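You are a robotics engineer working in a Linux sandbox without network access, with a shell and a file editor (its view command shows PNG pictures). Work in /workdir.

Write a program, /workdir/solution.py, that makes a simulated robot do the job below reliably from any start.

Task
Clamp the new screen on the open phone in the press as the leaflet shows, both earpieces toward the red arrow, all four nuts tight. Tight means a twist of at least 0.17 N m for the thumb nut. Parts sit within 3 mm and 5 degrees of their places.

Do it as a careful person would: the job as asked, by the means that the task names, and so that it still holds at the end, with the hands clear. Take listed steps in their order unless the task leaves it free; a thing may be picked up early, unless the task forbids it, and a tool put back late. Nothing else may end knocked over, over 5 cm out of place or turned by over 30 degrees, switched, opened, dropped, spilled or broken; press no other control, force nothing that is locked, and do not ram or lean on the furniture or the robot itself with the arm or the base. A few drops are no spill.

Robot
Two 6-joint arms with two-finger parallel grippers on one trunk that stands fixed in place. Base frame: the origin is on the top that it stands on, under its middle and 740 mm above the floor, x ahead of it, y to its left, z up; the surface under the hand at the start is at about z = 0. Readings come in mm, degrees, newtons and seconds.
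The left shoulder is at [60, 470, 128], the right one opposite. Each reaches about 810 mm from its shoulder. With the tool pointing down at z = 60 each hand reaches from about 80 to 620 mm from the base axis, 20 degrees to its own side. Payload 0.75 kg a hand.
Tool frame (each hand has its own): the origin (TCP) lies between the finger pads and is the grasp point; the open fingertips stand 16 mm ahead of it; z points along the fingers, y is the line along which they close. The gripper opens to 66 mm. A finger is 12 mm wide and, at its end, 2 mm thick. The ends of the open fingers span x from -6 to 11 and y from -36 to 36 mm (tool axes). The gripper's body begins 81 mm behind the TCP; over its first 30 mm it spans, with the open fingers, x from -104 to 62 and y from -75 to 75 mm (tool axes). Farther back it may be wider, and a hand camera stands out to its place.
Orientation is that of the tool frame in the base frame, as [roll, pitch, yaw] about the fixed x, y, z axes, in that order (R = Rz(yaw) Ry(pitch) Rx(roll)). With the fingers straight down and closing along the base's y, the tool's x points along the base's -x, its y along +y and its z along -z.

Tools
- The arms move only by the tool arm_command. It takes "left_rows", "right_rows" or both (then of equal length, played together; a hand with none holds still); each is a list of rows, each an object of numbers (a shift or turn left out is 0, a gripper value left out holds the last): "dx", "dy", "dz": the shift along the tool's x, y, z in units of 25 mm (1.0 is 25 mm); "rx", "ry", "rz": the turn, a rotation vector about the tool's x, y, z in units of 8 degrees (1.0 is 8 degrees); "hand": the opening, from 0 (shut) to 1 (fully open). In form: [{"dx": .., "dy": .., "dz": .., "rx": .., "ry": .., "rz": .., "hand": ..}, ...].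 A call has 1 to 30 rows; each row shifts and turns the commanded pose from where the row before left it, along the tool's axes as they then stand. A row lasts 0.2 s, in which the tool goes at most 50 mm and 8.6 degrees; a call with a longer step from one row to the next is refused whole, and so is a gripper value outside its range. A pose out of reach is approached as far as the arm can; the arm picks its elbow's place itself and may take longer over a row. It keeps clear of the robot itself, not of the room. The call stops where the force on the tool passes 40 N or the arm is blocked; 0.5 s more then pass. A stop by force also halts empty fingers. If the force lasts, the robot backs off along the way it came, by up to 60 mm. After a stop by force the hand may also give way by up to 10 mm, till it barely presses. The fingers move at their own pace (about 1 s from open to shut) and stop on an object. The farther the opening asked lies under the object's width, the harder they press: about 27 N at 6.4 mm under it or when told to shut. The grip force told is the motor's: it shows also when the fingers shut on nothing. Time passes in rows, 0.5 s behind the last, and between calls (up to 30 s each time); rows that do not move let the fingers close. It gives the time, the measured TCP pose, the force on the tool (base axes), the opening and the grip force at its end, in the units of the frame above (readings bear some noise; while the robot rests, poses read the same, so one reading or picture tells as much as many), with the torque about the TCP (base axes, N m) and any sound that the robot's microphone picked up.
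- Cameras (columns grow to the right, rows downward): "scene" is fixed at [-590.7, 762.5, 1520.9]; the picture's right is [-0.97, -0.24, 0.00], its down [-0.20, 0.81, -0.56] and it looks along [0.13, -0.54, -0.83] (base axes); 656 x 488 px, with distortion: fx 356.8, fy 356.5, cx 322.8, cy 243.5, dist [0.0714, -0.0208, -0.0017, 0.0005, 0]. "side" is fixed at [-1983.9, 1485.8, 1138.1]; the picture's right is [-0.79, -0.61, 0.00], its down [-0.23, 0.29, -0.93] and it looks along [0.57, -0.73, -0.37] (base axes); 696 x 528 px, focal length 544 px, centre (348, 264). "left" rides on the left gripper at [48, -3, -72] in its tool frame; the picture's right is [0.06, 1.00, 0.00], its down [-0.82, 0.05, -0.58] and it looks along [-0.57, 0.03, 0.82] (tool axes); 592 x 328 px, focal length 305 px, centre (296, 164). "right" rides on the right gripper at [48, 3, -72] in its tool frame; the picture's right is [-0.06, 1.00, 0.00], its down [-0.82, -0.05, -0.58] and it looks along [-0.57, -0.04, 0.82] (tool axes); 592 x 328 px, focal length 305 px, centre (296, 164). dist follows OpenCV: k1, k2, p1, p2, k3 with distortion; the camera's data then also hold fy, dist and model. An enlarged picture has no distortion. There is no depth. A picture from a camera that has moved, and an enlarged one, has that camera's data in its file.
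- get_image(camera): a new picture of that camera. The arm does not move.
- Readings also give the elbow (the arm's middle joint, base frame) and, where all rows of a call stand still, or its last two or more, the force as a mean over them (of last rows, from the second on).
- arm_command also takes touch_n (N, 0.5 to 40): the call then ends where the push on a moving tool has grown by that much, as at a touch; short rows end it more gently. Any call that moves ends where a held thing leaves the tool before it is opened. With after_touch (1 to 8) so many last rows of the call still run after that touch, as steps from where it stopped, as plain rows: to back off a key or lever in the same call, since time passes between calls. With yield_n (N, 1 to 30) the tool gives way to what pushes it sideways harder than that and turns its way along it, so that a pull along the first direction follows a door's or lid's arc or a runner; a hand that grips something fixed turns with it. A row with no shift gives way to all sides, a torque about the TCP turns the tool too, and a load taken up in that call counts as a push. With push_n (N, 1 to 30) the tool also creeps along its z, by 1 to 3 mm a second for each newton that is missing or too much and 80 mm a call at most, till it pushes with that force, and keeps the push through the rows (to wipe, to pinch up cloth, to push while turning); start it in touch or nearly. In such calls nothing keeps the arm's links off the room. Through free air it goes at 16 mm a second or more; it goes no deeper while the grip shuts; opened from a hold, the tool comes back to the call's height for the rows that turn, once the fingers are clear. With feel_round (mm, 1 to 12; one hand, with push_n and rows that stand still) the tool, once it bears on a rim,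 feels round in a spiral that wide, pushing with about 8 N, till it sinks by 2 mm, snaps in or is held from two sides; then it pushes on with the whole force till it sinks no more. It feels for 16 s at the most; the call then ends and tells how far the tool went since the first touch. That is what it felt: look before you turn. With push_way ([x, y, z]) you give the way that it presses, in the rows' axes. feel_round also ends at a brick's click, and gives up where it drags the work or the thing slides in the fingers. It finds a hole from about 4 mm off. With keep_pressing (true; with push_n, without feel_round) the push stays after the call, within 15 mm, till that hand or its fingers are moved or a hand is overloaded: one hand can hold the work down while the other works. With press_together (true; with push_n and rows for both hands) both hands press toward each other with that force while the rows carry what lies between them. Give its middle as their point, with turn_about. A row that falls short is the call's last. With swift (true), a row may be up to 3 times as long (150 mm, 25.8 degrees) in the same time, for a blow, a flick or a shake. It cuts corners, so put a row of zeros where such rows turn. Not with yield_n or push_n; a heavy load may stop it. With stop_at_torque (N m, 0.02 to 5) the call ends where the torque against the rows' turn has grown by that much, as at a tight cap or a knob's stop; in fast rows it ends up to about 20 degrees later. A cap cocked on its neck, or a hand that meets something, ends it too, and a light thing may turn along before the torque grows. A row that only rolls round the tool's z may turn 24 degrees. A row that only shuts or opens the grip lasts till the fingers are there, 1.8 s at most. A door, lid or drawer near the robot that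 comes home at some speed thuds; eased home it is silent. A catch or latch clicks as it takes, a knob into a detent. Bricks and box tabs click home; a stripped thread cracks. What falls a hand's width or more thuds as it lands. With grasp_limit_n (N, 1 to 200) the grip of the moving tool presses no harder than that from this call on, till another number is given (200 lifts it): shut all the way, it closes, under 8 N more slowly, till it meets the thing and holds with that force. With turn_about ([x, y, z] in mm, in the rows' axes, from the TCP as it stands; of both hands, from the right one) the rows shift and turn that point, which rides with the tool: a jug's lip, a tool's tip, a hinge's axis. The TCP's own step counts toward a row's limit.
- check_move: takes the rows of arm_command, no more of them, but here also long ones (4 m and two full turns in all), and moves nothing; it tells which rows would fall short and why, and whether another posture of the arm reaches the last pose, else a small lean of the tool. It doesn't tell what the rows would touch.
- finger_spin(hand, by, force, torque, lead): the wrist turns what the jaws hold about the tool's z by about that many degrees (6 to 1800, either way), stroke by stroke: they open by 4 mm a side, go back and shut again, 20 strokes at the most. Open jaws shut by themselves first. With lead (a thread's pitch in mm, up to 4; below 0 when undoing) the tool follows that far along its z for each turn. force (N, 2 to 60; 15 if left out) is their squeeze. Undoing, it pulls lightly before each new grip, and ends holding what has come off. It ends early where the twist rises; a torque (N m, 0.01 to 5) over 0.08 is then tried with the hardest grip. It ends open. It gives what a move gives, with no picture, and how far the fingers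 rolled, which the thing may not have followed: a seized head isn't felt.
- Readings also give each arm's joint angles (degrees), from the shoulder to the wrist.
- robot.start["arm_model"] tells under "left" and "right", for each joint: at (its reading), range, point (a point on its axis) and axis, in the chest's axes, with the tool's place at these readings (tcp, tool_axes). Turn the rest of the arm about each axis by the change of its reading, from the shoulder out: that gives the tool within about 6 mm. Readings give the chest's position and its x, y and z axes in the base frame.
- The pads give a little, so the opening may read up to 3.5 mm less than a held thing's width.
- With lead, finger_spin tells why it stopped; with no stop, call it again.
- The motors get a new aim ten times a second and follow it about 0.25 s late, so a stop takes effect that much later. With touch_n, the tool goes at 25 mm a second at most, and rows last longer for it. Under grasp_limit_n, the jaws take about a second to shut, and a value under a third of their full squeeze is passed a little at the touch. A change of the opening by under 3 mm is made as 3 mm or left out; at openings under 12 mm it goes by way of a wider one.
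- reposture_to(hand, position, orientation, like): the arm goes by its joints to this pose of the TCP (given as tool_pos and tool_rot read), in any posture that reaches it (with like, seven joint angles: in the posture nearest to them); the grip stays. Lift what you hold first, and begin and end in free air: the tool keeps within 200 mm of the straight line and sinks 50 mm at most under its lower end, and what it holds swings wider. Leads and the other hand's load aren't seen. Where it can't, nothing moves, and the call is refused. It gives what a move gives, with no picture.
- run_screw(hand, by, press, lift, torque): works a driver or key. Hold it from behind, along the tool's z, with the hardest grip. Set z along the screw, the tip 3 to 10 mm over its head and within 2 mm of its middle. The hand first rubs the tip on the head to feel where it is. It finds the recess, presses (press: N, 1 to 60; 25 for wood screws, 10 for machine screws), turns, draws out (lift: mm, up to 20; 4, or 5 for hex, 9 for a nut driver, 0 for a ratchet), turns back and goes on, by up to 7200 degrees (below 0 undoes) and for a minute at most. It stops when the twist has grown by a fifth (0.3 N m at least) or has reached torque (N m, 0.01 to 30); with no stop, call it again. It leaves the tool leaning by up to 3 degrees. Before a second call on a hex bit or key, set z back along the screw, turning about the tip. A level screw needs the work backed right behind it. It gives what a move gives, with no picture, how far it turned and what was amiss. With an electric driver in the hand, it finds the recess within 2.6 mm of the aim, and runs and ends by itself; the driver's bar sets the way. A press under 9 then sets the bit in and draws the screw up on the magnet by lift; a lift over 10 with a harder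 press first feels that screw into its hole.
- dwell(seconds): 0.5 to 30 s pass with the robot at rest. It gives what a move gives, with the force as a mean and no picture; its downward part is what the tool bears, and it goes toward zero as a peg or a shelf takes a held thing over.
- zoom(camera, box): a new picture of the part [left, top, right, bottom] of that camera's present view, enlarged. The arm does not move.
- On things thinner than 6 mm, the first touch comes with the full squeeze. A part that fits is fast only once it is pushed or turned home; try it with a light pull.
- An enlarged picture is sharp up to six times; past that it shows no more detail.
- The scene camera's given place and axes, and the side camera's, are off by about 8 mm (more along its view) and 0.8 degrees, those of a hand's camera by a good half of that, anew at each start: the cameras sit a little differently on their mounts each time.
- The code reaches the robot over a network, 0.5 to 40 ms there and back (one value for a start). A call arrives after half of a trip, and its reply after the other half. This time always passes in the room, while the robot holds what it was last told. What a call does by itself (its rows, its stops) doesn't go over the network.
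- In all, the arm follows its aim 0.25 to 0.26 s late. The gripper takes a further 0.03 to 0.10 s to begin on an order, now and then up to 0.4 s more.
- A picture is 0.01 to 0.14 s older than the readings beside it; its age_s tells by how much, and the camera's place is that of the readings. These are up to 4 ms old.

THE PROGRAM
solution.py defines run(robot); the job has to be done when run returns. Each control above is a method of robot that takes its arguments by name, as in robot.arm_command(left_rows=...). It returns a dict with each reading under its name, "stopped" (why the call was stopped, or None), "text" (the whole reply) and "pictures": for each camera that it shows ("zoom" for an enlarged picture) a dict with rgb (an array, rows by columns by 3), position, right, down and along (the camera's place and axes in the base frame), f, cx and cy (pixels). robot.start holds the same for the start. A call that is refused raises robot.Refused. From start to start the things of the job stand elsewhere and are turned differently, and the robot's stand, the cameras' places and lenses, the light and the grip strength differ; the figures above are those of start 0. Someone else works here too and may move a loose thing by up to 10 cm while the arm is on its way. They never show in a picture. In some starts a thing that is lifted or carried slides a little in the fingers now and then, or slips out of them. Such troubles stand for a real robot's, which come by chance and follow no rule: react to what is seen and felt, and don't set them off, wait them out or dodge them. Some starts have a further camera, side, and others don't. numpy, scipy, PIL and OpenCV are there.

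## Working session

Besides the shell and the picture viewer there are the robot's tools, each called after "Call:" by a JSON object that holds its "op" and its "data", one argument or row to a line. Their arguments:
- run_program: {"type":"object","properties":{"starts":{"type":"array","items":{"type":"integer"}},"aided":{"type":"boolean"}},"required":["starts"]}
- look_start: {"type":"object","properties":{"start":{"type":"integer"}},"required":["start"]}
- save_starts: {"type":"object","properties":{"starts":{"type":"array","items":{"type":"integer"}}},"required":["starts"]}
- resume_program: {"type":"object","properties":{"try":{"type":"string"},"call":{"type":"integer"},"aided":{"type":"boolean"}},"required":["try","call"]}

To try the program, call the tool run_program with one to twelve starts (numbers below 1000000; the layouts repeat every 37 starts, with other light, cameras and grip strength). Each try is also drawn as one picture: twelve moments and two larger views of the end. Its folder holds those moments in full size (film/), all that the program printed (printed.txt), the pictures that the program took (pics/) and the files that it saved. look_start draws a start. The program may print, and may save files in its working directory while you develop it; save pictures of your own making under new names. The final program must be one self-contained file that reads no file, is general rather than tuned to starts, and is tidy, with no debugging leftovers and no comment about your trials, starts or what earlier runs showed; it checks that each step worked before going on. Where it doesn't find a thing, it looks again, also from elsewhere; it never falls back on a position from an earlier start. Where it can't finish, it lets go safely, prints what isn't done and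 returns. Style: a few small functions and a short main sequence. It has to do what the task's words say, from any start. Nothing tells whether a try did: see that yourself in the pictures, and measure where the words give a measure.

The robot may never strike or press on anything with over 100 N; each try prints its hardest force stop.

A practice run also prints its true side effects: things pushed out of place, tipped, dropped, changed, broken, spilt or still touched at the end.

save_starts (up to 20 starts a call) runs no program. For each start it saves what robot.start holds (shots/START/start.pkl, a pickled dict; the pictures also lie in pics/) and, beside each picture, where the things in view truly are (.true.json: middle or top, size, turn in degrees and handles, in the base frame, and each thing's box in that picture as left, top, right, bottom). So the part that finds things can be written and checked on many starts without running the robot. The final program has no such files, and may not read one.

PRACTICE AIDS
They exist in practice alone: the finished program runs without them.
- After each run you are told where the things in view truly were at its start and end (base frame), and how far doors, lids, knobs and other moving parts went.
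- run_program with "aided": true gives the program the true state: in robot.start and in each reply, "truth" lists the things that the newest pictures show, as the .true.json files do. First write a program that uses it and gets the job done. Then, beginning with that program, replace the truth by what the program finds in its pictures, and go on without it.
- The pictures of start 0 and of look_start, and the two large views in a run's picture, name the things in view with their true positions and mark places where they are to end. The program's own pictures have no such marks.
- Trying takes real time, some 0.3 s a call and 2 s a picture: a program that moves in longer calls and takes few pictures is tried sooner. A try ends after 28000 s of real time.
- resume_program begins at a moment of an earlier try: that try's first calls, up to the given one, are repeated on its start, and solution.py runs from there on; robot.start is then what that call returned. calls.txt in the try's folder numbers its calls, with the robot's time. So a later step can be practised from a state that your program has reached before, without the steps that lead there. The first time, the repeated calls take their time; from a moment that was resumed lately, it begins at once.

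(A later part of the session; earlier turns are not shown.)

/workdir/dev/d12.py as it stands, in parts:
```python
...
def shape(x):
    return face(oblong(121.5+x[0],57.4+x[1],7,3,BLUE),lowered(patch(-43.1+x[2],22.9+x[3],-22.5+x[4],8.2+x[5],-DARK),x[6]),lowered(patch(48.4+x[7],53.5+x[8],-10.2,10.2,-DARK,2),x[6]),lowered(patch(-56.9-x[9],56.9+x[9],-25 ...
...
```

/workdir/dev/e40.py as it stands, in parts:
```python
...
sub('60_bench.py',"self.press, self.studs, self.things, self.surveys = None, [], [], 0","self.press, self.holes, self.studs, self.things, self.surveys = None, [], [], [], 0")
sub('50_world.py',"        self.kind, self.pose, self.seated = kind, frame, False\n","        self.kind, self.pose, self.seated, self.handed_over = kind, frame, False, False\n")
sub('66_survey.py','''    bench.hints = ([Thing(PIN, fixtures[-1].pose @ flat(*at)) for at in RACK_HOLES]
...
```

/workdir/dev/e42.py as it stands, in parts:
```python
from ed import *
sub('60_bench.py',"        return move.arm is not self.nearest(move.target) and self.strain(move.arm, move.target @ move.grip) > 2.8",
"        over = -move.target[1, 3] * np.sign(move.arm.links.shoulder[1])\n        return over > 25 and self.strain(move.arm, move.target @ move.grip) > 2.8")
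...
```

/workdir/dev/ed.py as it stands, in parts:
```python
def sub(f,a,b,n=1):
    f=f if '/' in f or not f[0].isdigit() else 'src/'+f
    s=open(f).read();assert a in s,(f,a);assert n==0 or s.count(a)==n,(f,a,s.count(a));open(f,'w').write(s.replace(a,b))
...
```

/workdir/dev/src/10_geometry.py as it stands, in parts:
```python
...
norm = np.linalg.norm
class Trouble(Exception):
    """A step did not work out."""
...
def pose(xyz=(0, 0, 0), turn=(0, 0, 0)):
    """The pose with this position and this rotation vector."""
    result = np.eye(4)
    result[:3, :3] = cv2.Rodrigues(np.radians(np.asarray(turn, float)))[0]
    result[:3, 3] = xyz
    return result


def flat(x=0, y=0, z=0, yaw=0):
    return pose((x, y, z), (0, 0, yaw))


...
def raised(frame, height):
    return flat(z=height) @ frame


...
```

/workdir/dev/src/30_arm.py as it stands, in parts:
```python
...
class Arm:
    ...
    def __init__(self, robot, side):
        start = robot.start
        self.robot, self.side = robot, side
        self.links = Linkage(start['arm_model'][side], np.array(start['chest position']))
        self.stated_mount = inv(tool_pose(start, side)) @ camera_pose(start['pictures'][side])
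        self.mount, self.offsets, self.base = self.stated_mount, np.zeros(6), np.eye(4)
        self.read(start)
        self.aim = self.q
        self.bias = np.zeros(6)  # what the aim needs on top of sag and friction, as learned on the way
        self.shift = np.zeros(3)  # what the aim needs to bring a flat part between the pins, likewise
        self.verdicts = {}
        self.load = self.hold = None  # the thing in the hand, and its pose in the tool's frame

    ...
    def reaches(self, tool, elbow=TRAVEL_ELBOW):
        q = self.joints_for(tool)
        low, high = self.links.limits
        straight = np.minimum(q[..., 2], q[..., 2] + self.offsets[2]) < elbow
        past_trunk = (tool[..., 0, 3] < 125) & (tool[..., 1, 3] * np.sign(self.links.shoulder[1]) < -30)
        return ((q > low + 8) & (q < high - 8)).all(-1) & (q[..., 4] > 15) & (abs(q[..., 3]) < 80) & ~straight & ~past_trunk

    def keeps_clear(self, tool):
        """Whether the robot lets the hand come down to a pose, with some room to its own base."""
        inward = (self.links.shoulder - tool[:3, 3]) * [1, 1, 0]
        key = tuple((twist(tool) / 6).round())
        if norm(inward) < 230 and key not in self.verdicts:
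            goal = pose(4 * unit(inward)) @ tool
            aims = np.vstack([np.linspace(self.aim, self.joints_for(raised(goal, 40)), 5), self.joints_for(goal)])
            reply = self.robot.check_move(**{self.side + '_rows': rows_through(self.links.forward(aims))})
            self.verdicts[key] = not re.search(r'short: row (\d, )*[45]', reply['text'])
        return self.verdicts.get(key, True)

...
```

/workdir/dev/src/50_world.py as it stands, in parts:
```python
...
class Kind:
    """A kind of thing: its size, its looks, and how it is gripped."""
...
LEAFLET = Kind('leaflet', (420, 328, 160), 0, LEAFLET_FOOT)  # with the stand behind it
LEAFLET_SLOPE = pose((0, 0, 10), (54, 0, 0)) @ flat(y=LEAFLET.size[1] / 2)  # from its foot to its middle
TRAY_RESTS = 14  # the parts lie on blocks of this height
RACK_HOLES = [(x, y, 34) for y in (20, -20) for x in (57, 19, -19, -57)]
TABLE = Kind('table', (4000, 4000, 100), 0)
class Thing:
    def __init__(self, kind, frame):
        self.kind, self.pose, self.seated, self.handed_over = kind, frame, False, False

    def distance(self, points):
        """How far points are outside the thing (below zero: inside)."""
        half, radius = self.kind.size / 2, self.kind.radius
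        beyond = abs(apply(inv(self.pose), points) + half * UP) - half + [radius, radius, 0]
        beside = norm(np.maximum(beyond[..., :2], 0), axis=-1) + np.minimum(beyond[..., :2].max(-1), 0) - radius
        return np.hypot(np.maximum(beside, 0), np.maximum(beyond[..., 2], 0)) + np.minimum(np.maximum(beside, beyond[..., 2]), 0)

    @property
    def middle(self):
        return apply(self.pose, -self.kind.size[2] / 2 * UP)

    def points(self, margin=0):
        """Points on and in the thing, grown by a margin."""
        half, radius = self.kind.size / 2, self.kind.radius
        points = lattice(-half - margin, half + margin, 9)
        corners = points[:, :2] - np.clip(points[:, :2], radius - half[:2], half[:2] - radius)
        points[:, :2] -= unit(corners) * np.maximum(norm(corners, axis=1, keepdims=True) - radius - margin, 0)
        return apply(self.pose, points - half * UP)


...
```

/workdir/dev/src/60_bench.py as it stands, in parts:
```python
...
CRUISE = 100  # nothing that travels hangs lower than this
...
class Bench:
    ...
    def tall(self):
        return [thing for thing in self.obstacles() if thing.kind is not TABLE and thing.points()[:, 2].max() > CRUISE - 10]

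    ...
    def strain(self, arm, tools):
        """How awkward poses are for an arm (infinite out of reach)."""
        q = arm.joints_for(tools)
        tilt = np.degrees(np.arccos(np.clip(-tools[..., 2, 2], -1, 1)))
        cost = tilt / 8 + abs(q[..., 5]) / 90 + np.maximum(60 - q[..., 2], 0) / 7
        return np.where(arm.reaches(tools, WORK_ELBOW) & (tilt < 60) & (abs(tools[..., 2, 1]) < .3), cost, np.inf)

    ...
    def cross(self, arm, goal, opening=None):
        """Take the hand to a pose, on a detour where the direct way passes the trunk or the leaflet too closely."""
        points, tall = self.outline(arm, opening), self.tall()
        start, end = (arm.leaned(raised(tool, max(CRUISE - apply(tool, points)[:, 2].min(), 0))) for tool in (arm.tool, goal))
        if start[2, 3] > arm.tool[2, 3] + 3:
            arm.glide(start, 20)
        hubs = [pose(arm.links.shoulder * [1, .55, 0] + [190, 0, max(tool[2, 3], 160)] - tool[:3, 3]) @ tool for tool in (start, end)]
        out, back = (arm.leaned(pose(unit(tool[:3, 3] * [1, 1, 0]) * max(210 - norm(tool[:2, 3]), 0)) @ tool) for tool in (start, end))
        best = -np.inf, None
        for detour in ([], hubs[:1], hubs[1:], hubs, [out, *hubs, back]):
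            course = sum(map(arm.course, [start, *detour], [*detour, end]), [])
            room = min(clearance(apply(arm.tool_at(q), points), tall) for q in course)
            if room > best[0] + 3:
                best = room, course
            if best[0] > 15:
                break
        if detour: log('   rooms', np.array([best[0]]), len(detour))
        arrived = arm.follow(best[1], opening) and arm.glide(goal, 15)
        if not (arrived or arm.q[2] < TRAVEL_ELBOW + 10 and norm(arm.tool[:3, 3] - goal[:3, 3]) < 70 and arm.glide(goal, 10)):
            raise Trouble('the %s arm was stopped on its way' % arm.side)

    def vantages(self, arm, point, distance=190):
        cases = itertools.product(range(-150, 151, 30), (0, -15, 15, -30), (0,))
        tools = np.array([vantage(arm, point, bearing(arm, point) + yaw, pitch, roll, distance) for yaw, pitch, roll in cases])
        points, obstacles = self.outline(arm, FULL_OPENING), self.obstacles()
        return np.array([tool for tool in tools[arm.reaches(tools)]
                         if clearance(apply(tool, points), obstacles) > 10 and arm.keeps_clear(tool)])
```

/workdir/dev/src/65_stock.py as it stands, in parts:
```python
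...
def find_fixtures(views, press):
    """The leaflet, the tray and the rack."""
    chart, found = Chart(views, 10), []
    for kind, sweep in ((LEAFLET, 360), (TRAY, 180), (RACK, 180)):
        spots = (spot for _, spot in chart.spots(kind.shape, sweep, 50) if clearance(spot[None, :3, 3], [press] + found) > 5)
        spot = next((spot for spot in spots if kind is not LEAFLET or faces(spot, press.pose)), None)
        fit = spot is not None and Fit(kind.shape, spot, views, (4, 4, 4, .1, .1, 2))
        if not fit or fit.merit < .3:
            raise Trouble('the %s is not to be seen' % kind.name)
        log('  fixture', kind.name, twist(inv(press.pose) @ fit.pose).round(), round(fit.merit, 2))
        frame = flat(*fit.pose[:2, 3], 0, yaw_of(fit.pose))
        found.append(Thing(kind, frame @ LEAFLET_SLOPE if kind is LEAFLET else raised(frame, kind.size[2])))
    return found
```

View /tmp/a.png

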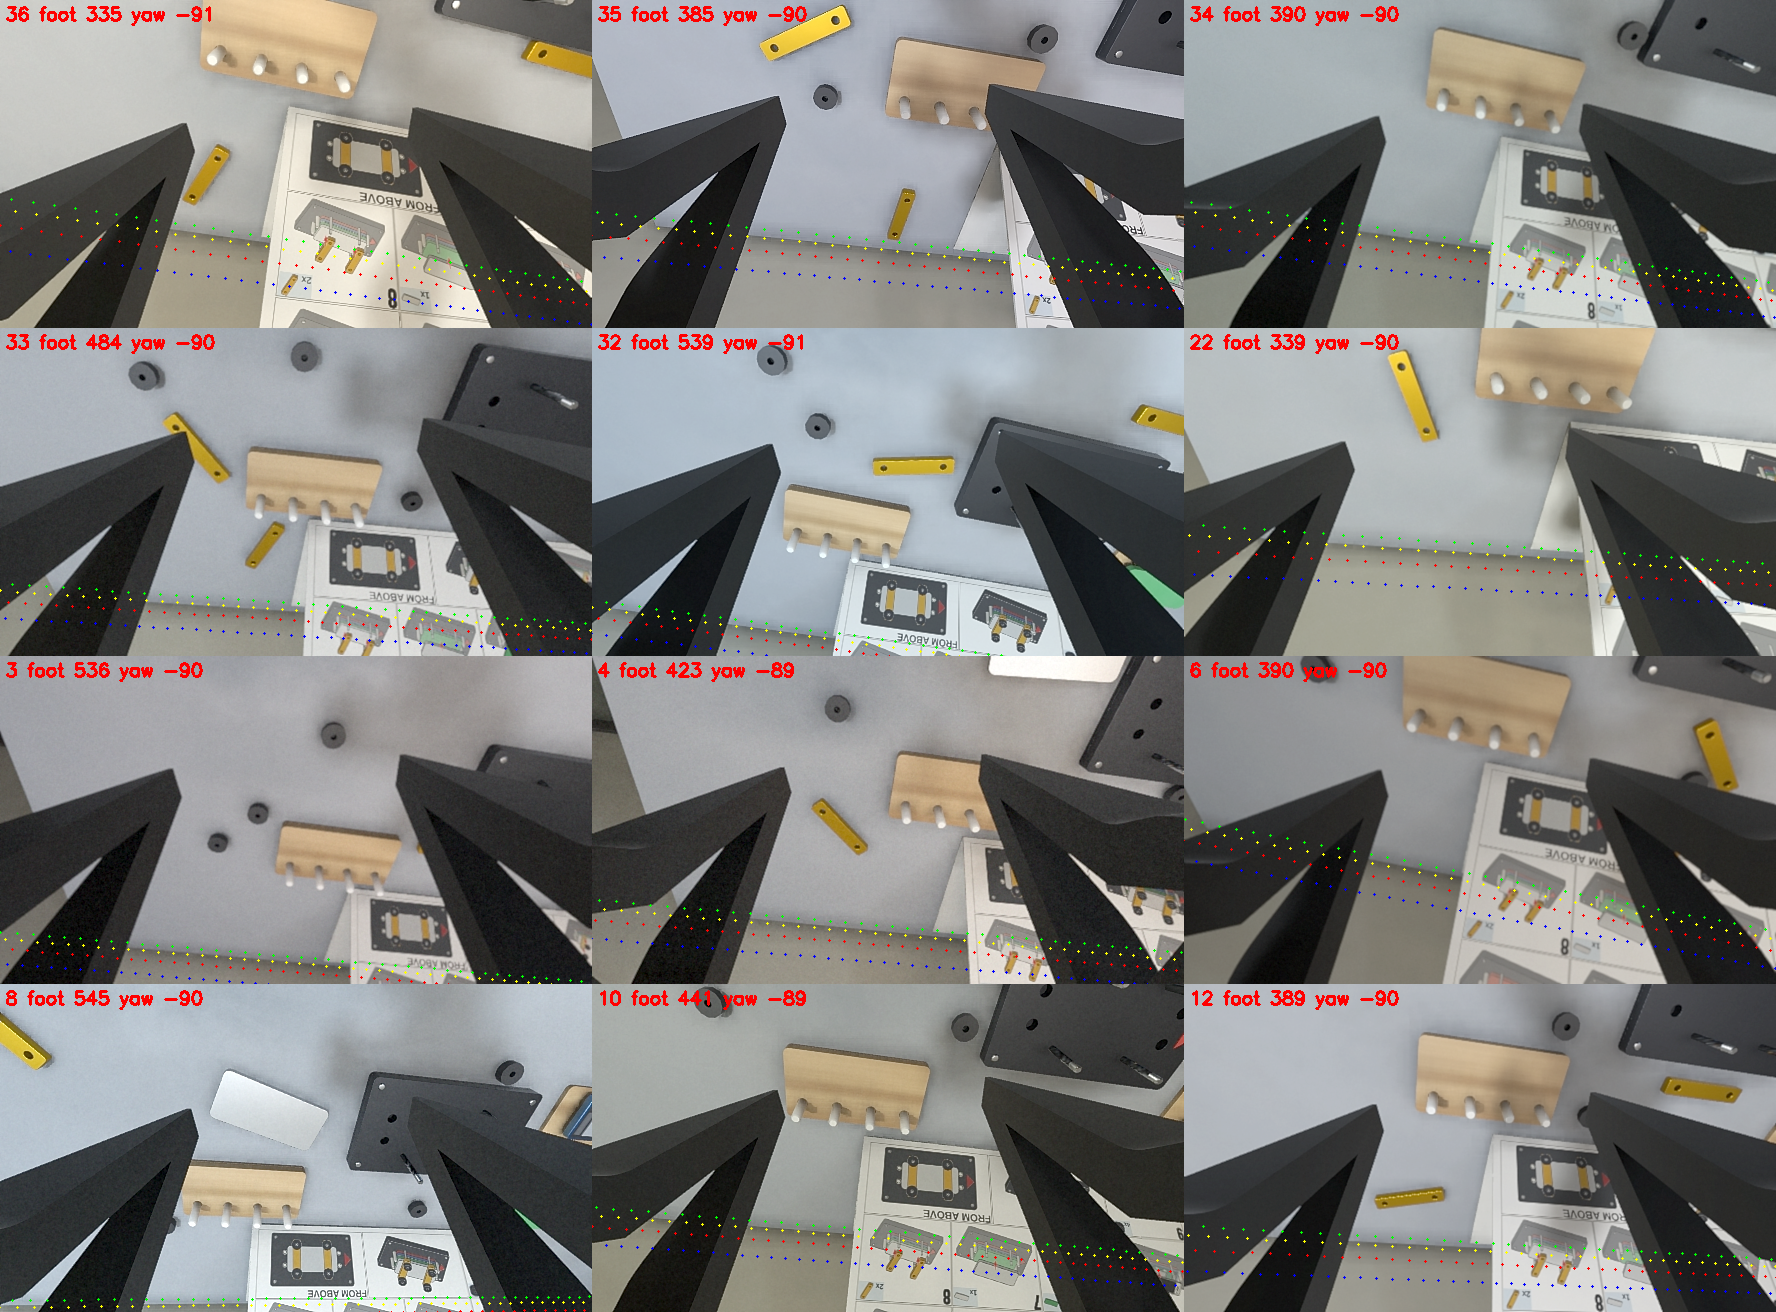

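```bash
cd /workdir/dev; cat d6.py; cat mk.py; cat l4.py; cat ed.py; cat src/10_geometry.py | sed -n 1,75p
```

```text
from d2 import *
import lib
def mk(st):
    run='028' if st>=20 else '018' if os.path.exists(f'../runs/018_start{st}') else '016'
    D,A,un=load(f'../runs/{run}_start{st}/log.pkl');V=[un(p) for p in D['sv']];b=Bench(FakeRobot(D['start']));b.arms=[A['right'],A['left']];P=b.press=D['press']
    for a in b.arms: x,y,_=a.links.shoulder; a.home=flat(x+260,y,230)@DOWN
    fx=[Thing(PRESS,P)]+[Thing(STUD,P@flat(*at,STUD_HEIGHT)) for at in STUDS]
    T=[(KINDS[t['name']],truth_pose(t)) for t in D.get('truth',D['start']['truth']) if t['name'] in KINDS];return b,V,T,D,un,fx
def stocked(st):
    b,V,T,D,un,fx=mk(st);fx+=find_fixtures(V,fx[0]);b.fixtures+=fx
    b.hints=[Thing(PIN,fx[-1].pose@flat(*at)) for at in RACK_HOLES]+[Thing(PIN,b.press@flat(*at,PIN_HEIGHT)) for at in HOLES]
    take_stock(b,V);return b,V,T,D,un
if __name__=='__main__':
  for st in map(int,sys.argv[1:]):
    L=[];lib.log=lambda *a:L.append(a)
    t0=time.time();b,V,T,D,un=stocked(st)
    pickle.dump(([(t.kind.name,t.pose) for t in b.things],[(t.kind.name,t.pose) for t in b.fixtures[8:]]),open(f'/tmp/stock{st}.pkl','wb'))
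    err=[(t.kind.name[-4:],round(min([norm(Thing(k,q).middle-t.middle) for k,q in T if k is t.kind] or [-1]))) for t in b.things if t.kind is not PIN]
    print('==',st,'%.0fs'%(time.time()-t0),[float(a[3]) for a in L if 'fixture' in a[0]],'missing',[k.name for k in PARTS if b.missing(k)],[e for e in err if e[1]>4],flush=True)
# dry run against the kinematic mock, with vision stubbed out
from d6 import *
import lib, mock
from mock import Mock
class M(Mock):
    Refused=KeyError
    def dwell(s,seconds):s.r['clock']+=seconds;return s.rep()
    def check_move(s,**k):
        h=[h for h in s.P if h+'_rows' in k][0];P=s.P[h]
        for r in k[h+'_rows']: P=P@pose([r.get(a,0)*25 for a in('dx','dy','dz')],[r.get(a,0)*8 for a in('rx','ry','rz')])
        v=P[:2,3]-[60,470*(1 if h=='left' else -1)];rad=abs(P[:2,1]@unit(v))>.5;tilt=P[:2,2]@unit(v)
        return dict(text='would fall short: row 4, 5' if norm(v)<(155 if rad or abs(tilt)<.25 else 135) else 'ok')
    def rep(s):
        for h in('left','right'):
            s.r[h+'_ft_torque']=[0,0,.6]
            if s.r[h+'_opening']<1: s.r[h+'_opening']=22.1
        return Mock.rep(s)
K={k.name:k for k in PARTS+[PRESS,STUD,RACK,TRAY,LEAFLET]}
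def world(st):
    b,V,T,D,un,fx=mk(st);th,fx=pickle.load(open(f'/tmp/stock{st}.pkl','rb'))
    b.things=[Thing(K[n],p) for n,p in th];b.fixtures=b.fixtures[:8]+[Thing(K[n],p) for n,p in fx]
    m=b.robot=M(D['start'])
    for a in b.arms: a.robot=m;a.read(m.rep());a.aim=a.q
    b.studs=[stud_frame(b,t.pose) for t in b.fixtures if t.kind is STUD]
    b.holes=sorted((b.press @ flat(*at, PIN_HEIGHT) for at in HOLES), key=lambda hole: -hole[1, 3])
    return b
lib.refit=lambda *a:True;lib.identify=lambda *a:True;lib.check_grip=lambda *a:None;lib.refit_hold=lambda *a:0;lib.find_collar=lambda *a:None
lib.look_around=lambda b:None;lib.take_stock=lambda *a:None
_pp=Bench.plan_push;_po=lib.push_out
def pp(b,t,a): b.last=_pp(b,t,a);return b.last
def po(b,t):
    r=_po(b,t)
    if r: t.pose=pose(b.last[1]*.8)@t.pose;print('push',t.kind.name,t.middle.round(),twist(b.last[0]@DOWN).round(),b.last[1].round())
    return r
Bench.plan_push=pp;lib.push_out=po
Arm.aim_for=lambda s,q,w:q;Arm.close_up=lambda s,p:None
if __name__=='__main__':
  for st in map(int,sys.argv[1:]):
    L=[];lib.log=lambda *a:L.append(a);b=world(st);t0=time.time();out=[]
    try:
        *stack,nuts=assembly(b.press,b.holes,b.studs)
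        for step,fn in [(s,install) for s in stack]+[(nuts,clamp)]:
            for i in range(26):
                n=len(L);t1=time.time();r=fn(b,*step)
                for a in L[n:]:
                    if a[0] in('PICK','ASIDE'):out.append('%s%s:%s'%('' if a[0]=='PICK' else 'ASIDE ',a[1][-4:],a[2][0]))
                    if a[0]=='  grip' and (abs(a[1][4])>1 or abs(a[1][3])>1):out[-1]+='(p%d)'%norm(a[1][3:5])
                    if 'rooms' in a[0] and max(a[1])<8:out.append('room%d'%max(a[1]))
                if time.time()-t1>8:out.append('%ds'%(time.time()-t1))
                if r:break
            else: raise Trouble('endless')
    except Trouble as e: out.append('TROUBLE '+str(e))
    print('==',st,[round(lean_of(s)) for s in b.studs if lean_of(s)>.5],'%.0fs'%(time.time()-t0),' '.join(out),flush=True)
from mk import *
_cross=Bench.cross
def cross(b,arm,goal,opening=None):
    n=len(L);t=arm.tool;_cross(b,arm,goal,opening)
    for a in L[n:]:
        if 'rooms' in a[0]: print('cross',arm.side,arm.load and arm.load.kind.name,twist(t@DOWN).round(),twist(goal@DOWN).round(),a[1], 'q',arm.joints_for(t).round(),arm.joints_for(goal).round())
Bench.cross=cross
for st in map(int,sys.argv[1:]):
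    L=[];lib.log=lambda *a:L.append(a);b=world(st)
    *stack,nuts=assembly(b.press,b.holes,b.studs)
    for step,fn in [(s,install) for s in stack]+[(nuts,clamp)]:
        for i in range(26):
            n=len(L);r=fn(b,*step)
            for a in L[n:]:
                if a[0] in('PICK','ASIDE','  grip'):print(*a)
            if r:break
def sub(f,a,b,n=1):
    f=f if '/' in f or not f[0].isdigit() else 'src/'+f
    s=open(f).read();assert a in s,(f,a);assert n==0 or s.count(a)==n,(f,a,s.count(a));open(f,'w').write(s.replace(a,b))
def between(f,a,z,b):
    f='src/'+f;s=open(f).read();i=s.index(a);j=s.index(z,i+1) if z else len(s);open(f,'w').write(s[:i]+b+s[j:])
"""Clamp a new screen on an open phone in the screen press.

Units are mm and degrees; a pose is a 4 x 4 matrix.  The pose of a thing is
that of the middle of its top face, with x along its length and z up.
"""
import collections
import contextlib
import functools
import itertools
import re

import cv2
import numpy as np
from scipy.ndimage import gaussian_filter1d
from scipy.optimize import least_squares
from scipy.spatial.transform import Rotation

inv = np.linalg.inv
norm = np.linalg.norm


class Trouble(Exception):
    """A step did not work out."""


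# ---------------------------------------------------------------- geometry

def pose(xyz=(0, 0, 0), turn=(0, 0, 0)):
    """The pose with this position and this rotation vector."""
    result = np.eye(4)
    result[:3, :3] = cv2.Rodrigues(np.radians(np.asarray(turn, float)))[0]
    result[:3, 3] = xyz
    return result


def flat(x=0, y=0, z=0, yaw=0):
    return pose((x, y, z), (0, 0, yaw))


def twist(frame):
    """Position and rotation vector of a pose, as six numbers."""
    return np.r_[frame[:3, 3], Rotation.from_matrix(frame[:3, :3]).as_rotvec(degrees=True)]


def apply(frame, points):
    return points @ frame[:3, :3].T + frame[:3, 3]


def raised(frame, height):
    return flat(z=height) @ frame


def yaw_of(frame):
    return np.degrees(np.arctan2(frame[1, 0], frame[0, 0]))


def lean_of(frame):
    return np.degrees(np.arccos(np.clip(frame[2, 2], -1, 1)))


def apart(a, b):
    """Horizontal distance between two poses."""
    return norm(a[:2, 3] - b[:2, 3])


def on_axis(axis, frame):
    """A pose, set straight and centred on the z axis of another."""
    local = inv(axis) @ frame
    return axis @ flat(z=local[2, 3], yaw=yaw_of(local))


def unit(vectors):
    return vectors / (norm(vectors, axis=-1, keepdims=True) + 1e-12)
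```

```bash
cd /workdir/dev; export OMP_NUM_THREADS=1; python3 - <<'E'
from ed import *
sub('50_world.py',"TRAY_RESTS = 14","WALL = Kind('wall', (4000, 100, 1000), 0)\nWALL_BEHIND = flat(0, 197 + WALL.size[1] / 2, WALL.size[2])  # from the foot of the leaflet, whose stand backs on to it\nTRAY_RESTS = 14")
sub('50_world.py',"    def points(self, margin=0):","""    @property
    def top(self):
        return self.middle[2] + abs(self.pose[2, :3]) @ self.kind.size / 2

    def points(self, margin=0):""")
sub('60_bench.py',"if thing.kind is not TABLE and thing.points()[:, 2].max() > CRUISE - 10]","if thing.top > CRUISE - 10]")
sub('65_stock.py',"        found.append(Thing(kind, frame @ LEAFLET_SLOPE if kind is LEAFLET else raised(frame, kind.size[2])))",
"""        if kind is LEAFLET:
            found += [Thing(WALL, frame @ WALL_BEHIND), Thing(kind, frame @ LEAFLET_SLOPE)]
        else:
            found.append(Thing(kind, raised(frame, kind.size[2])))""")
sub('65_stock.py','"""The leaflet, the tray and the rack."""','"""The wall, the leaflet, the tray and the rack."""')
sub('30_arm.py',"        self.verdicts = {}\n","        self.verdicts = {}  # of keeps_clear\n        self.stops = []  # the poses that the arm was stopped on its way to\n")
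sub('30_arm.py',"    def keeps_clear(self, tool):",'''    def stopped_near(self, tools):
        """How often the arm was stopped on its way to about these poses."""
        return sum((norm((tools - stop)[..., :3, 3], axis=-1) < 70) & (norm((tools - stop)[..., :3, :3], axis=(-2, -1)) < .5)
                   for stop in self.stops) + np.zeros(tools.shape[:-2])

    def keeps_clear(self, tool):''')
sub('60_bench.py',"np.maximum(60 - q[..., 2], 0) / 7\n","np.maximum(60 - q[..., 2], 0) / 7 + 3 * arm.stopped_near(tools)\n")
sub('60_bench.py',"            raise Trouble('the %s arm was stopped on its way' % arm.side)","            arm.stops.append(goal)\n            raise Trouble('the %s arm was stopped on its way' % arm.side)")
sub('60_bench.py',"for tool in tools[arm.reaches(tools)]","for tool in tools[arm.reaches(tools) & (arm.stopped_near(tools) == 0)]")
sub('d6.py',"run='028' if st>=20","run='029' if st>=32 or st==22 else '028' if st>=20")
sub('mk.py',"TRAY,LEAFLET]","TRAY,LEAFLET,WALL]")
E
(python3 d6.py 35 36 32 33 34 > /tmp/d6a.txt 2>&1 &) ; python3 d6.py 22 21 27 0 26 1; cat /tmp/d6a.txt
```

```text
== 22 9s [0.56, 0.48, 0.92] missing [] [('bed', 7), ('hone', 5), ('reen', 5), ('pad', 5), (' nut', 55)]
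== 21 9s [0.59, 0.63, 0.92] missing [] [(' nut', 204), (' nut', 340), (' nut', 188)]
== 27 9s [0.71, 0.65, 0.88] missing [] [('bed', 9), ('hone', 8), ('reen', 8), ('pad', 8), (' nut', 7), (' nut', 6), (' nut', 5)]
== 0 8s [0.72, 0.64, 0.83] missing [] [(' nut', 6)]
== 26 11s [0.7, 0.63, 0.87] missing [] [('bed', 5), ('hone', 5), (' nut', 27)]
== 1 7s [0.63, 0.72, 0.91] missing [] [('bed', 5)]
== 35 9s [0.61, 0.58, 0.92] missing [] []
== 36 12s [0.63, 0.6, 0.95] missing [] [(' bar', 9), (' bar', 5), (' nut', 7), (' nut', 8), (' nut', 47), (' nut', 7), ('late', 439)]
== 32 8s [0.75, 0.56, 0.88] missing [] [('bed', 8), ('hone', 7), ('reen', 7), ('pad', 8), (' bar', 5), (' bar', 5), (' nut', 6), (' nut', 192)]
== 33 8s [0.71, 0.6, 0.87] missing [] [(' bar', 5), (' bar', 5), (' nut', 5)]
== 34 9s [0.73, 0.62, 0.88] missing [] []
```

```bash
cd /workdir/dev; export OMP_NUM_THREADS=1; (timeout 500 python3 l4.py 35 > /tmp/l35.txt 2>&1 &) ; timeout 500 python3 l4.py 36 2>&1 | grep -v "guide pin" | cut -c1-200; sleep 20; echo; cat /tmp/l35.txt | cut -c1-200
```

```text
  grip [ 1.  0. -6.  0. -0.  0.] 22.0 [ 48.   7. 119.  -2.  51. -39.] [81. 33. 78. -2. 67. -7.]
  grip [ 1.  0. -6.  0. -0.  0.] 22.0 [ 43.   3. 125.  -2.  50. -44.] [ 77.  34.  76.  -2.  68. -10.]
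  grip [  1.  -1.  -6.  -0.  -0. -60.] 22.0 [ 38.  -1. 130.  -2.  49.  10.] [ 77.  11. 114.  -2.  53. -10.]
  grip [  1.  -1.  -6.  -0.  -0. -60.] 22.0 [ 31.  -5. 134.  -2.  48.   4.] [ 73.  12. 112.  -2.  54. -15.]
ASIDE bed left [206. 273.  18.] 0 3.6
  grip [-27.   0.  14.   0. -16.   0.] 66 to [410. 242.   8.   0.   0. -60.]
cross left None [396. 265.  72.  -8. -15. -60.] [410. 243. 116. -15.   9. 116.] [20] q [-28.   6. 115.  -9.  45.  38.] [ -30.    7.  105.   -7.   56. -144.]
cross left bed [409. 243.  34.  -0.  -0. 120.] [163. -58. 104.  -0.  -0. -90.] [20] q [ -34.   21.  101.    3.   58. -155.] [-80.  41.  52.   3.  87.  10.]
PICK bed left 121.50000000000061
  grip [ -1.   0.  13.   0.  -0. 180.] 66 [ -34.   22.  102.    3.   56. -155.] [-80.  43.  60.   3.  76.  10.]
PICK phone left 158.69999999999976
  grip [ -1.   0.  10.   0.  -0. 180.] 66 [-78.   5. 125.   3.  50.  11.] [-80.  43.  60.   3.  77.  10.]
cross left pressure plate [211. 174.  62.   8.  -5. -91.] [411. 242.  33.   0.   0.   0.] [13.57] q [-69.   4. 120.  13.  55.  16.] [-34.  21. 100.   3.  59. -35.]
ASIDE pressure plate left [213. 175.  33.] 8 181.59999999999923
  grip [ -1.   0.  10.   0.  -0. 180.] 66 to [ 410.  242.    8.   -0.   -0. -180.]
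cross left None [411. 242.  68.  -0.  -0.   0.] [206. 192. 125.  -0.  -0. -95.] [16.22] q [-34.  18.  97.   3.  64. -35.] [-63.  -4. 115.   3.  69.  30.]
PICK screen left 204.6999999999985
  grip [ -1.   0.  13.   0.  -0. 180.] 66 [-65.   9. 119.   3.  51.  23.] [-80.  43.  59.   3.  78.  10.]
PICK pad left 228.59999999999786
  grip [ -1.   0.  10.   0.  -0. 180.] 66 [-55.  15. 110.   3.  55.  33.] [-80.  43.  59.   3.  79.  10.]
cross left None [163. -58. 104.  -0.   0. -90.] [386. 257. 112.  -0.  -0. -33.] [16.3] q [-80.  41.  52.   3.  87.  10.] [-34.  10. 101.   3.  70.  -2.]
cross left None [386. 257. 112.  -0.   0. -33.] [412. 242.  51.  -0.  -0.   0.] [10.41] q [-34.  10. 101.   3.  70.  -2.] [-34.  19.  99.   3.  61. -35.]
cross left pressure plate [412. 242.  34.  -0.  -0.   0.] [163. -58. 104.  -0.  -0. -90.] [17.08] q [-34.  21. 100.   3.  59. -35.] [-80.  41.  52.   3.  87.  10.]
PICK pressure plate left 250.59999999999735
  grip [ -1.   0.  13.   0.  -0. 180.] 66 [-34.  22. 101.   3.  56. -35.] [-80.  42.  58.   3.  80.  10.]
cross left None [163. -58. 115.  -0.  -0. -90.] [320. 470. 230.   0.  -0.   0.] [20] q [-80.  41.  50.   3.  89.  10.] [ -1. -19. 109.   3.  89.  -2.]
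push clamp bar [237.  34.   4.] [233. -65.  21.   0.  -0.  80.] [ 2. 55.  0.]
cross right None [235. -10.  73.   0.  -0.  80.] [ 320. -470.  230.    0.   -0.    0.] [20] q [70. 31. 75. -2. 72. -7.] [  2. -19. 109.  -2.  87.   4.]
PICK clamp bar left 285.6999999999961
  grip [ 22.  -0.   8.   0.  -0. 180.] 29.6 [-67.  28.  92.   3.  60.  23.] [-81.  32.  74.   3.  74. -82.]
cross right None [ 384. -363.  104.    2.  -15.   18.] [ 437. -333.   53.   14.   12.  -99.] [7.22] q [ 20.  -7. 124.  -3.  45.   5.] [ 14.  13. 110.  16.  50. 106.]
push clamp bar [ 420. -389.    5.] [ 437. -333.   21.   14.   12.  -99.] [-22. -50.   0.]
cross right None [ 415. -383.   73.   14.   12.  -99.] [ 418. -392.  118.  -21.    3.  161.] [20] q [  7.   6. 115.  16.  53.  99.] [  19.   -2.  116.  -13.   52. -137.]
cross right clamp bar [ 419. -389.   33.   -0.    0.  156.] [165. -95. 101.   0.   0.  -0.] [18.62] q [  14.   13.  113.   -2.   52. -140.] [ 76.  11. 101.  -2.  66.  78.]
PICK clamp bar right 357.2999999999936
  grip [ 1.  0.  8.  0. -0.  0.] 29.6 [  14.   14.  114.   -2.   49. -140.] [ 76.  13. 104.  -2.  60.  78.]
cross right thumb nut [  48. -174.   35.    0.   -0.  105.] [196. -95. 104.   0.  -0.  75.] [20] q [ 93.   2. 128.  -2.  48.  -9.] [71. 12. 99. -2. 67. -1.]
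PICK thumb nut right 391.39999999999236
  grip [  0.  -0.   6.   0.  -0. 105.] 37.0 [ 93.   4. 129.  -2.  45.  -9.] [ 71.  13. 100.  -2.  64.  -1.]
PICK thumb nut right 477.89999999998935
  grip [-0. -0.  6.  0. -0. 75.] 37.0 [ 65.   0. 133.  -2.  44.  -9.] [74. 26. 80. -2. 71.  2.]
PICK thumb nut right 561.9999999999951
  grip [-0. -0.  6.  0. -0. 75.] 37.0 [ 64. -18. 153.  -2.  43.  -8.] [ 81.  10. 105.  -2.  63.   8.]
ASIDE thumb nut right [  89. -331.    7.] 0 676.800000000008
  grip [  2.   6.   5. -16.  20.  74.] 37.0 to [ 148. -342.   14.    0.    0.  -15.]
PICK thumb nut right 698.2000000000106
  grip [-0. -0.  6.  0. -0. 75.] 37.0 [ 57. -22. 156.  -2.  43.  -0.] [82. 24. 84. -2. 70.  9.]

ASIDE guide pin right [ 348. -124.   26.] 0 0
  grip [ 1.  0. -6.  0. -0.  0.] 22.0 to [233. -22.  50.   0.   0.  60.]
PICK guide pin left 3.0
  grip [  -1.   -1.   -6.   -0.   -0. -150.] 22.0 [-70.  39.  67.  -1.  75.  20.] [-64.  16. 105.  -1.  59.  -4.]
ASIDE guide pin right [ 348. -162.   26.] 0 29.999999999999968
  grip [  1.  -1.  -6.  -0.  -0. -60.] 22.0 to [233. -22.  50.   0.   0. 120.]
PICK guide pin left 57.00000000000013
  grip [ -1.   1.  -6.   0.  -0. 150.] 22.0 [-70.  39.  67.  -1.  75.  20.] [-68.  14. 107.  -1.  58.  22.]
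PICK guide pin right 83.80000000000032
  grip [  1.  -1.  -6.  -0.  -0. -60.] 22.0 [ 43.  16. 106.  -0.  58.  12.] [69. 30. 82. -0. 68.  8.]
PICK guide pin right 133.30000000000052
  grip [  1.  -1.  -6.  -0.  -0. -60.] 22.0 [ 39.  12. 112.  -0.  56.   8.] [ 73.  29.  85.  -0.  66. -19.]
PICK bed left 112.40000000000055
  grip [ -1.   0.  10.   0.  -0. 180.] 66 [-24. -11. 143.  -1.  48. -24.] [-69.  26.  90.  -1.  64.  21.]
PICK phone left 186.79999999999905
  grip [ -1.   0.  10.   0.  -0. 180.] 66 [-59.  -8. 140.  -1.  48.  31.] [-69.  26.  90.  -1.  65.  21.]
PICK screen left 209.79999999999853
  grip [ -1.   0.  13.   0.  -0. 180.] 66 [-45.   0. 131.  -1.  49.  44.] [-69.  25.  89.  -1.  66.  21.]
PICK pad left 231.499999999998
  grip [ -1.   0.  10.   0.  -0. 180.] 66 [-36.   9. 118.  -1.  53.  54.] [-69.  25.  89.  -1.  67.  21.]
cross right thumb nut [  52. -147.   43.   -0.   -0.  104.] [110. -50.  35.   0.  -0.  60.] [15.46] q [ 92.   4. 122.  -0.  53. -14.] [84. 21. 99. -0. 59. 22.]
ASIDE thumb nut right [  52. -147.   15.] 0 162.19999999999965
  grip [  0.  -0.   6.   0.  -0. 105.] 37.0 to [110. -50.  14.   0.   0. -45.]
cross right None [110. -50.  70.   0.   0.  60.] [  42. -118.  107.    8.   14.  -57.] [20] q [83. 18. 96. -0. 65. 22.] [ 88.  -4. 120.  11.  52. 139.]
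cross right pressure plate [  46. -124.   33.   -0.    0.  -40.] [218.  46. 102.   0.  -0.  90.] [20] q [ 92.   9. 118.   0.  52. 131.] [ 73.  40.  53.  -0.  87. -18.]
PICK pressure plate right 282.1999999999965
  grip [ -1.   0.  11.   0.  -0. 180.] 66 [ 92.  11. 119.   0.  50. 131.] [ 73.  41.  58.  -0.  80. -18.]
cross right None [218.  46. 114.   0.  -0.  90.] [ 461. -210.   92.   -0.  -15.   -0.] [18.74] q [ 73.  40.  51.  -0.  89. -18.] [ 37.  19.  91. -11.  57.  41.]
cross right None [ 461. -210.   92.   -0.  -15.   -0.] [ 514. -211.   51.  -12.    1.  175.] [6.59] q [ 37.  19.  91. -11.  57.  41.] [  32.   34.   75.   -6.   65. -143.]
cross right clamp bar [ 514. -211.   34.  -12.    1.  175.] [222.   6. 102.   0.   8.  -0.] [17.14] q [  32.   35.   76.   -6.   62. -142.] [69. 33. 65.  7. 84. 66.]
PICK clamp bar right 312.59999999999553
  grip [3. 0. 9. 0. 8. 0.] 29.6 [  32.   36.   77.   -6.   60. -142.] [69. 35. 69.  7. 79. 66.]
ASIDE clamp bar right [ 298. -343.    4.] 0 348.9999999999942
  grip [ -1.   0.   9.   0.  -0. 180.] 29.6 to [ 185. -148.   10.   -0.   -0. -120.]
PICK clamp bar right 372.2999999999935
  grip [  1.  -0.  11.  13.  -0. 180.] 29.6 [ 70.   7. 125.  -2.  40.  10.] [77. 50. 41. -8. 87. 76.]
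cross right None [218.  83. 124.   6. -10.  -1.] [ 91. -76. 104.   0.  -0.  53.] [13.03] q [77. 43. 45. -8. 84. 77.] [ 86.  11. 100.  -0.  69.  31.]
cross right None [ 91. -76. 104.   0.   0.  53.] [110. -50.  50.  -0.   0.  -0.] [18.46] q [ 86.  11. 100.  -0.  69.  31.] [84. 20. 98. -0. 62. 82.]
PICK thumb nut right 395.79999999999285
  grip [-0. -0.  6.  0. -0. 45.] 37.0 [ 84.  23. 100.  -0.  57.  82.] [76. 30. 74. -0. 76. -1.]
PICK thumb nut right 485.79999999998967
  grip [-0. -0.  6.  0. -0. 15.] 37.0 [ 60.  20. 104.  -0.  56.  42.] [68. 34. 66. -0. 79. -8.]
PICK thumb nut right 570.1999999999969
  grip [-0. -0.  6.  0. -0. 75.] 37.0 [ 64.  -4. 138.  -0.  45. -13.] [77. 49. 39. -0. 92.  1.]
ASIDE thumb nut right [ 357. -320.    7.] 0 598.4000000000005
  grip [-0. -0.  6.  0. -0. 15.] 37.0 to [110.  28.  14.   0.   0.  15.]
PICK thumb nut left 664.8000000000102
  grip [ -0.   0.   6.  -0.  -0. -15.] 37.0 [-83.  26.  94.  -1.  60. -83.] [-63.  18.  92.  -1.  70.  12.]
```

```bash
cd /workdir/dev; export OMP_NUM_THREADS=1; cat h6.py; python3 h6.py 029 32 33 34 22 3 4 6 8 10 12 | cut -c1-230
```

```text
import re,sys,numpy as np
for s in sys.argv[2:]:
    L=open(f'/workdir/runs/{sys.argv[1]}_start{s}/out.txt').read().split('\n');K=[];out=[];last={};on=False
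    for l in L:
        if l.startswith('TQ'): tq=l
        if l.startswith('CLAMPED'): on=True;out.append('end '+' '.join('%s%d'%(k,v) for k,v in sorted(last.items())))
        if l.startswith('LOADS'): out.append(l.replace('0.','.'))
        if l.startswith('AGAIN'): out.append('\n     '+l)
        if l.startswith('TOTAL') and 'unknown' not in l and l.split()[1] in('tight','back'):
            p=np.array([float(v) for v in re.search(r'\[([-\d.]+), ([-\d.]+),',l).groups()])
            if l.split()[1]=='tight' and not any(np.linalg.norm(p-k)<10 for k in K):K.append(p)
            i='ABCD'[[np.linalg.norm(p-k)<10 for k in K].index(True)];t=int(l.split()[2]);last[i]=t
            if on: out.append('%s%d'%(i,t)+('['+' '.join(x.split(':')[1].replace('0.','') for x in tq.split('op')[0].split()[1:][-7:])+']' if l.split()[1]=='tight' else ''))
    print('==',s,*out)
== 32 end A2291 B2322 C2265 D2292 LOADS [.09 .41 .1  .36] 
     AGAIN 150 A2144 A2235[03 07 04 05 12 07 06] A2291[04 11 13 12 19 42 44] 
     AGAIN 500 C1764 C2201[06 06 05 07 04 05 04] C2289[04 06 08 08 17 18 26] C2326[41 44 42 44 46 44 42] LOADS [.29 .23 .35 .2 ]
== 33 end A2268 B2329 C2294 D2306 LOADS [.07 .47 .11 .37] 
     AGAIN 500 A1771 A2210[08 11 08 07 07 07 10] A2298[22 26 29 32 36 39 35] A2321[43 48 44 47 46 50 54] 
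     AGAIN 150 C2147 C2238[03 04 04 06 07 06 09] C2294[13 13 22 22 31 33 56] LOADS [.36 .17 .23 .26]
== 34 end A2233 B2314 C2548 D2176 LOADS [.32 .37 .1  .35] 
     AGAIN 900 C1653 C2491[05 05 09 01 09 05 06] C2576[10 13 16 16 24 24 26] C2631[44 44 46 49 47 48 52] 
     AGAIN 300 A1935 A2171[09 11 13 18 20 24 28] A2207[34 38 40 38 42 44 57] LOADS [.36 .26 .27 .16]
== 22 end A2247 B2323 C2200 D2181 LOADS [.23 .32 .16 .32] 
     AGAIN 900 C1297 C2136[02 -02 01 01 -02 07 -03] C2223[14 17 17 30 31 30 40] C2250[30 35 35 37 46 37 51] 
     AGAIN 300 A1962 A2197[13 15 25 26 31 27 30] A2230[45 44 42 38 47 49 52] LOADS [.29 .23 .18 .09]
== 3 end A2264 B2274 C2235 D2229 LOADS [.12 .27 .09 .22] 
     AGAIN 150 C2087 C2177[04 04 08 06 06 09 08] C2235[07 03 06 10 45 48 49] 
     AGAIN 500 A1767 A2208[05 04 05 07 08 07 06] A2295[10 12 15 15 20 24 27] A2358[39 23 44 40 48 39 40] A2360[33 48 49 47 48] LOADS [.49 .1  .23 .16]
== 4 end A2310 B2271 C2267 D2266 LOADS [.3  .08 .18 .16] 
     AGAIN 900 B1376 B2215[03 09 07 08 06 00 06] B2300[22 19 24 25 30 32 33] B2319[33 36 39 36 57] 
     AGAIN 300 D1970 D2209[05 01 05 07 06 14 09] D2293[33 43 46 40 46 47 49] D2295[44 55] LOADS [.12 .38 .1  .38]
== 6 end A2289 B2249 C2274 D2325 LOADS [.23 .17 .06 .4 ] 
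     AGAIN 500 
     AGAIN 150 B2099 B2189[06 03 07 06 06 09 01] B2249[09 32 35 30 29 20 14] B2249[38 29 37] LOADS [.31 .09 .38 .31]
== 8 end A2306 B2280 C2262 D2269 LOADS [.19 .19 .14 .22] 
     AGAIN 150 C2115 C2205[04 09 08 03 10 01 05] C2262[07 13 09 19 25 45 61] 
     AGAIN 500 A1810 A2249[16 06 -01 05 09 12 14] A2330[34 40 46 46 40 48 45] A2332[50 52] LOADS [.37 .13 .19 .22]
== 10 end A2285 B2314 C2263 D2295 LOADS [.14 .44 .08 .36] 
     AGAIN 900 C1370 C2208[06 07 08 05 06 03 09] C2295[10 08 09 13 18 23 18] C2338[43 35 24 15 36 40 62] 
     AGAIN 300 A1988 A2229[17 20 23 22 21 28 24] A2268[33 35 47 47 45 49 51] LOADS [.36 .1  .26 .08]
== 12 end A2238 B2257 C2215 D2166 LOADS [.14 .3  .11 .32] 
     AGAIN 500 C1721 C2159[07 06 09 05 -01 02 05] C2247[11 20 18 25 33 30 32] C2285[41 43 39 49 50 50 52] 
     AGAIN 150 A2029 A2118[09 03 02 05 05 12 14] A2180[36 48 42 46 42 46 47] LOADS [.34 .14 .32 .15]
```

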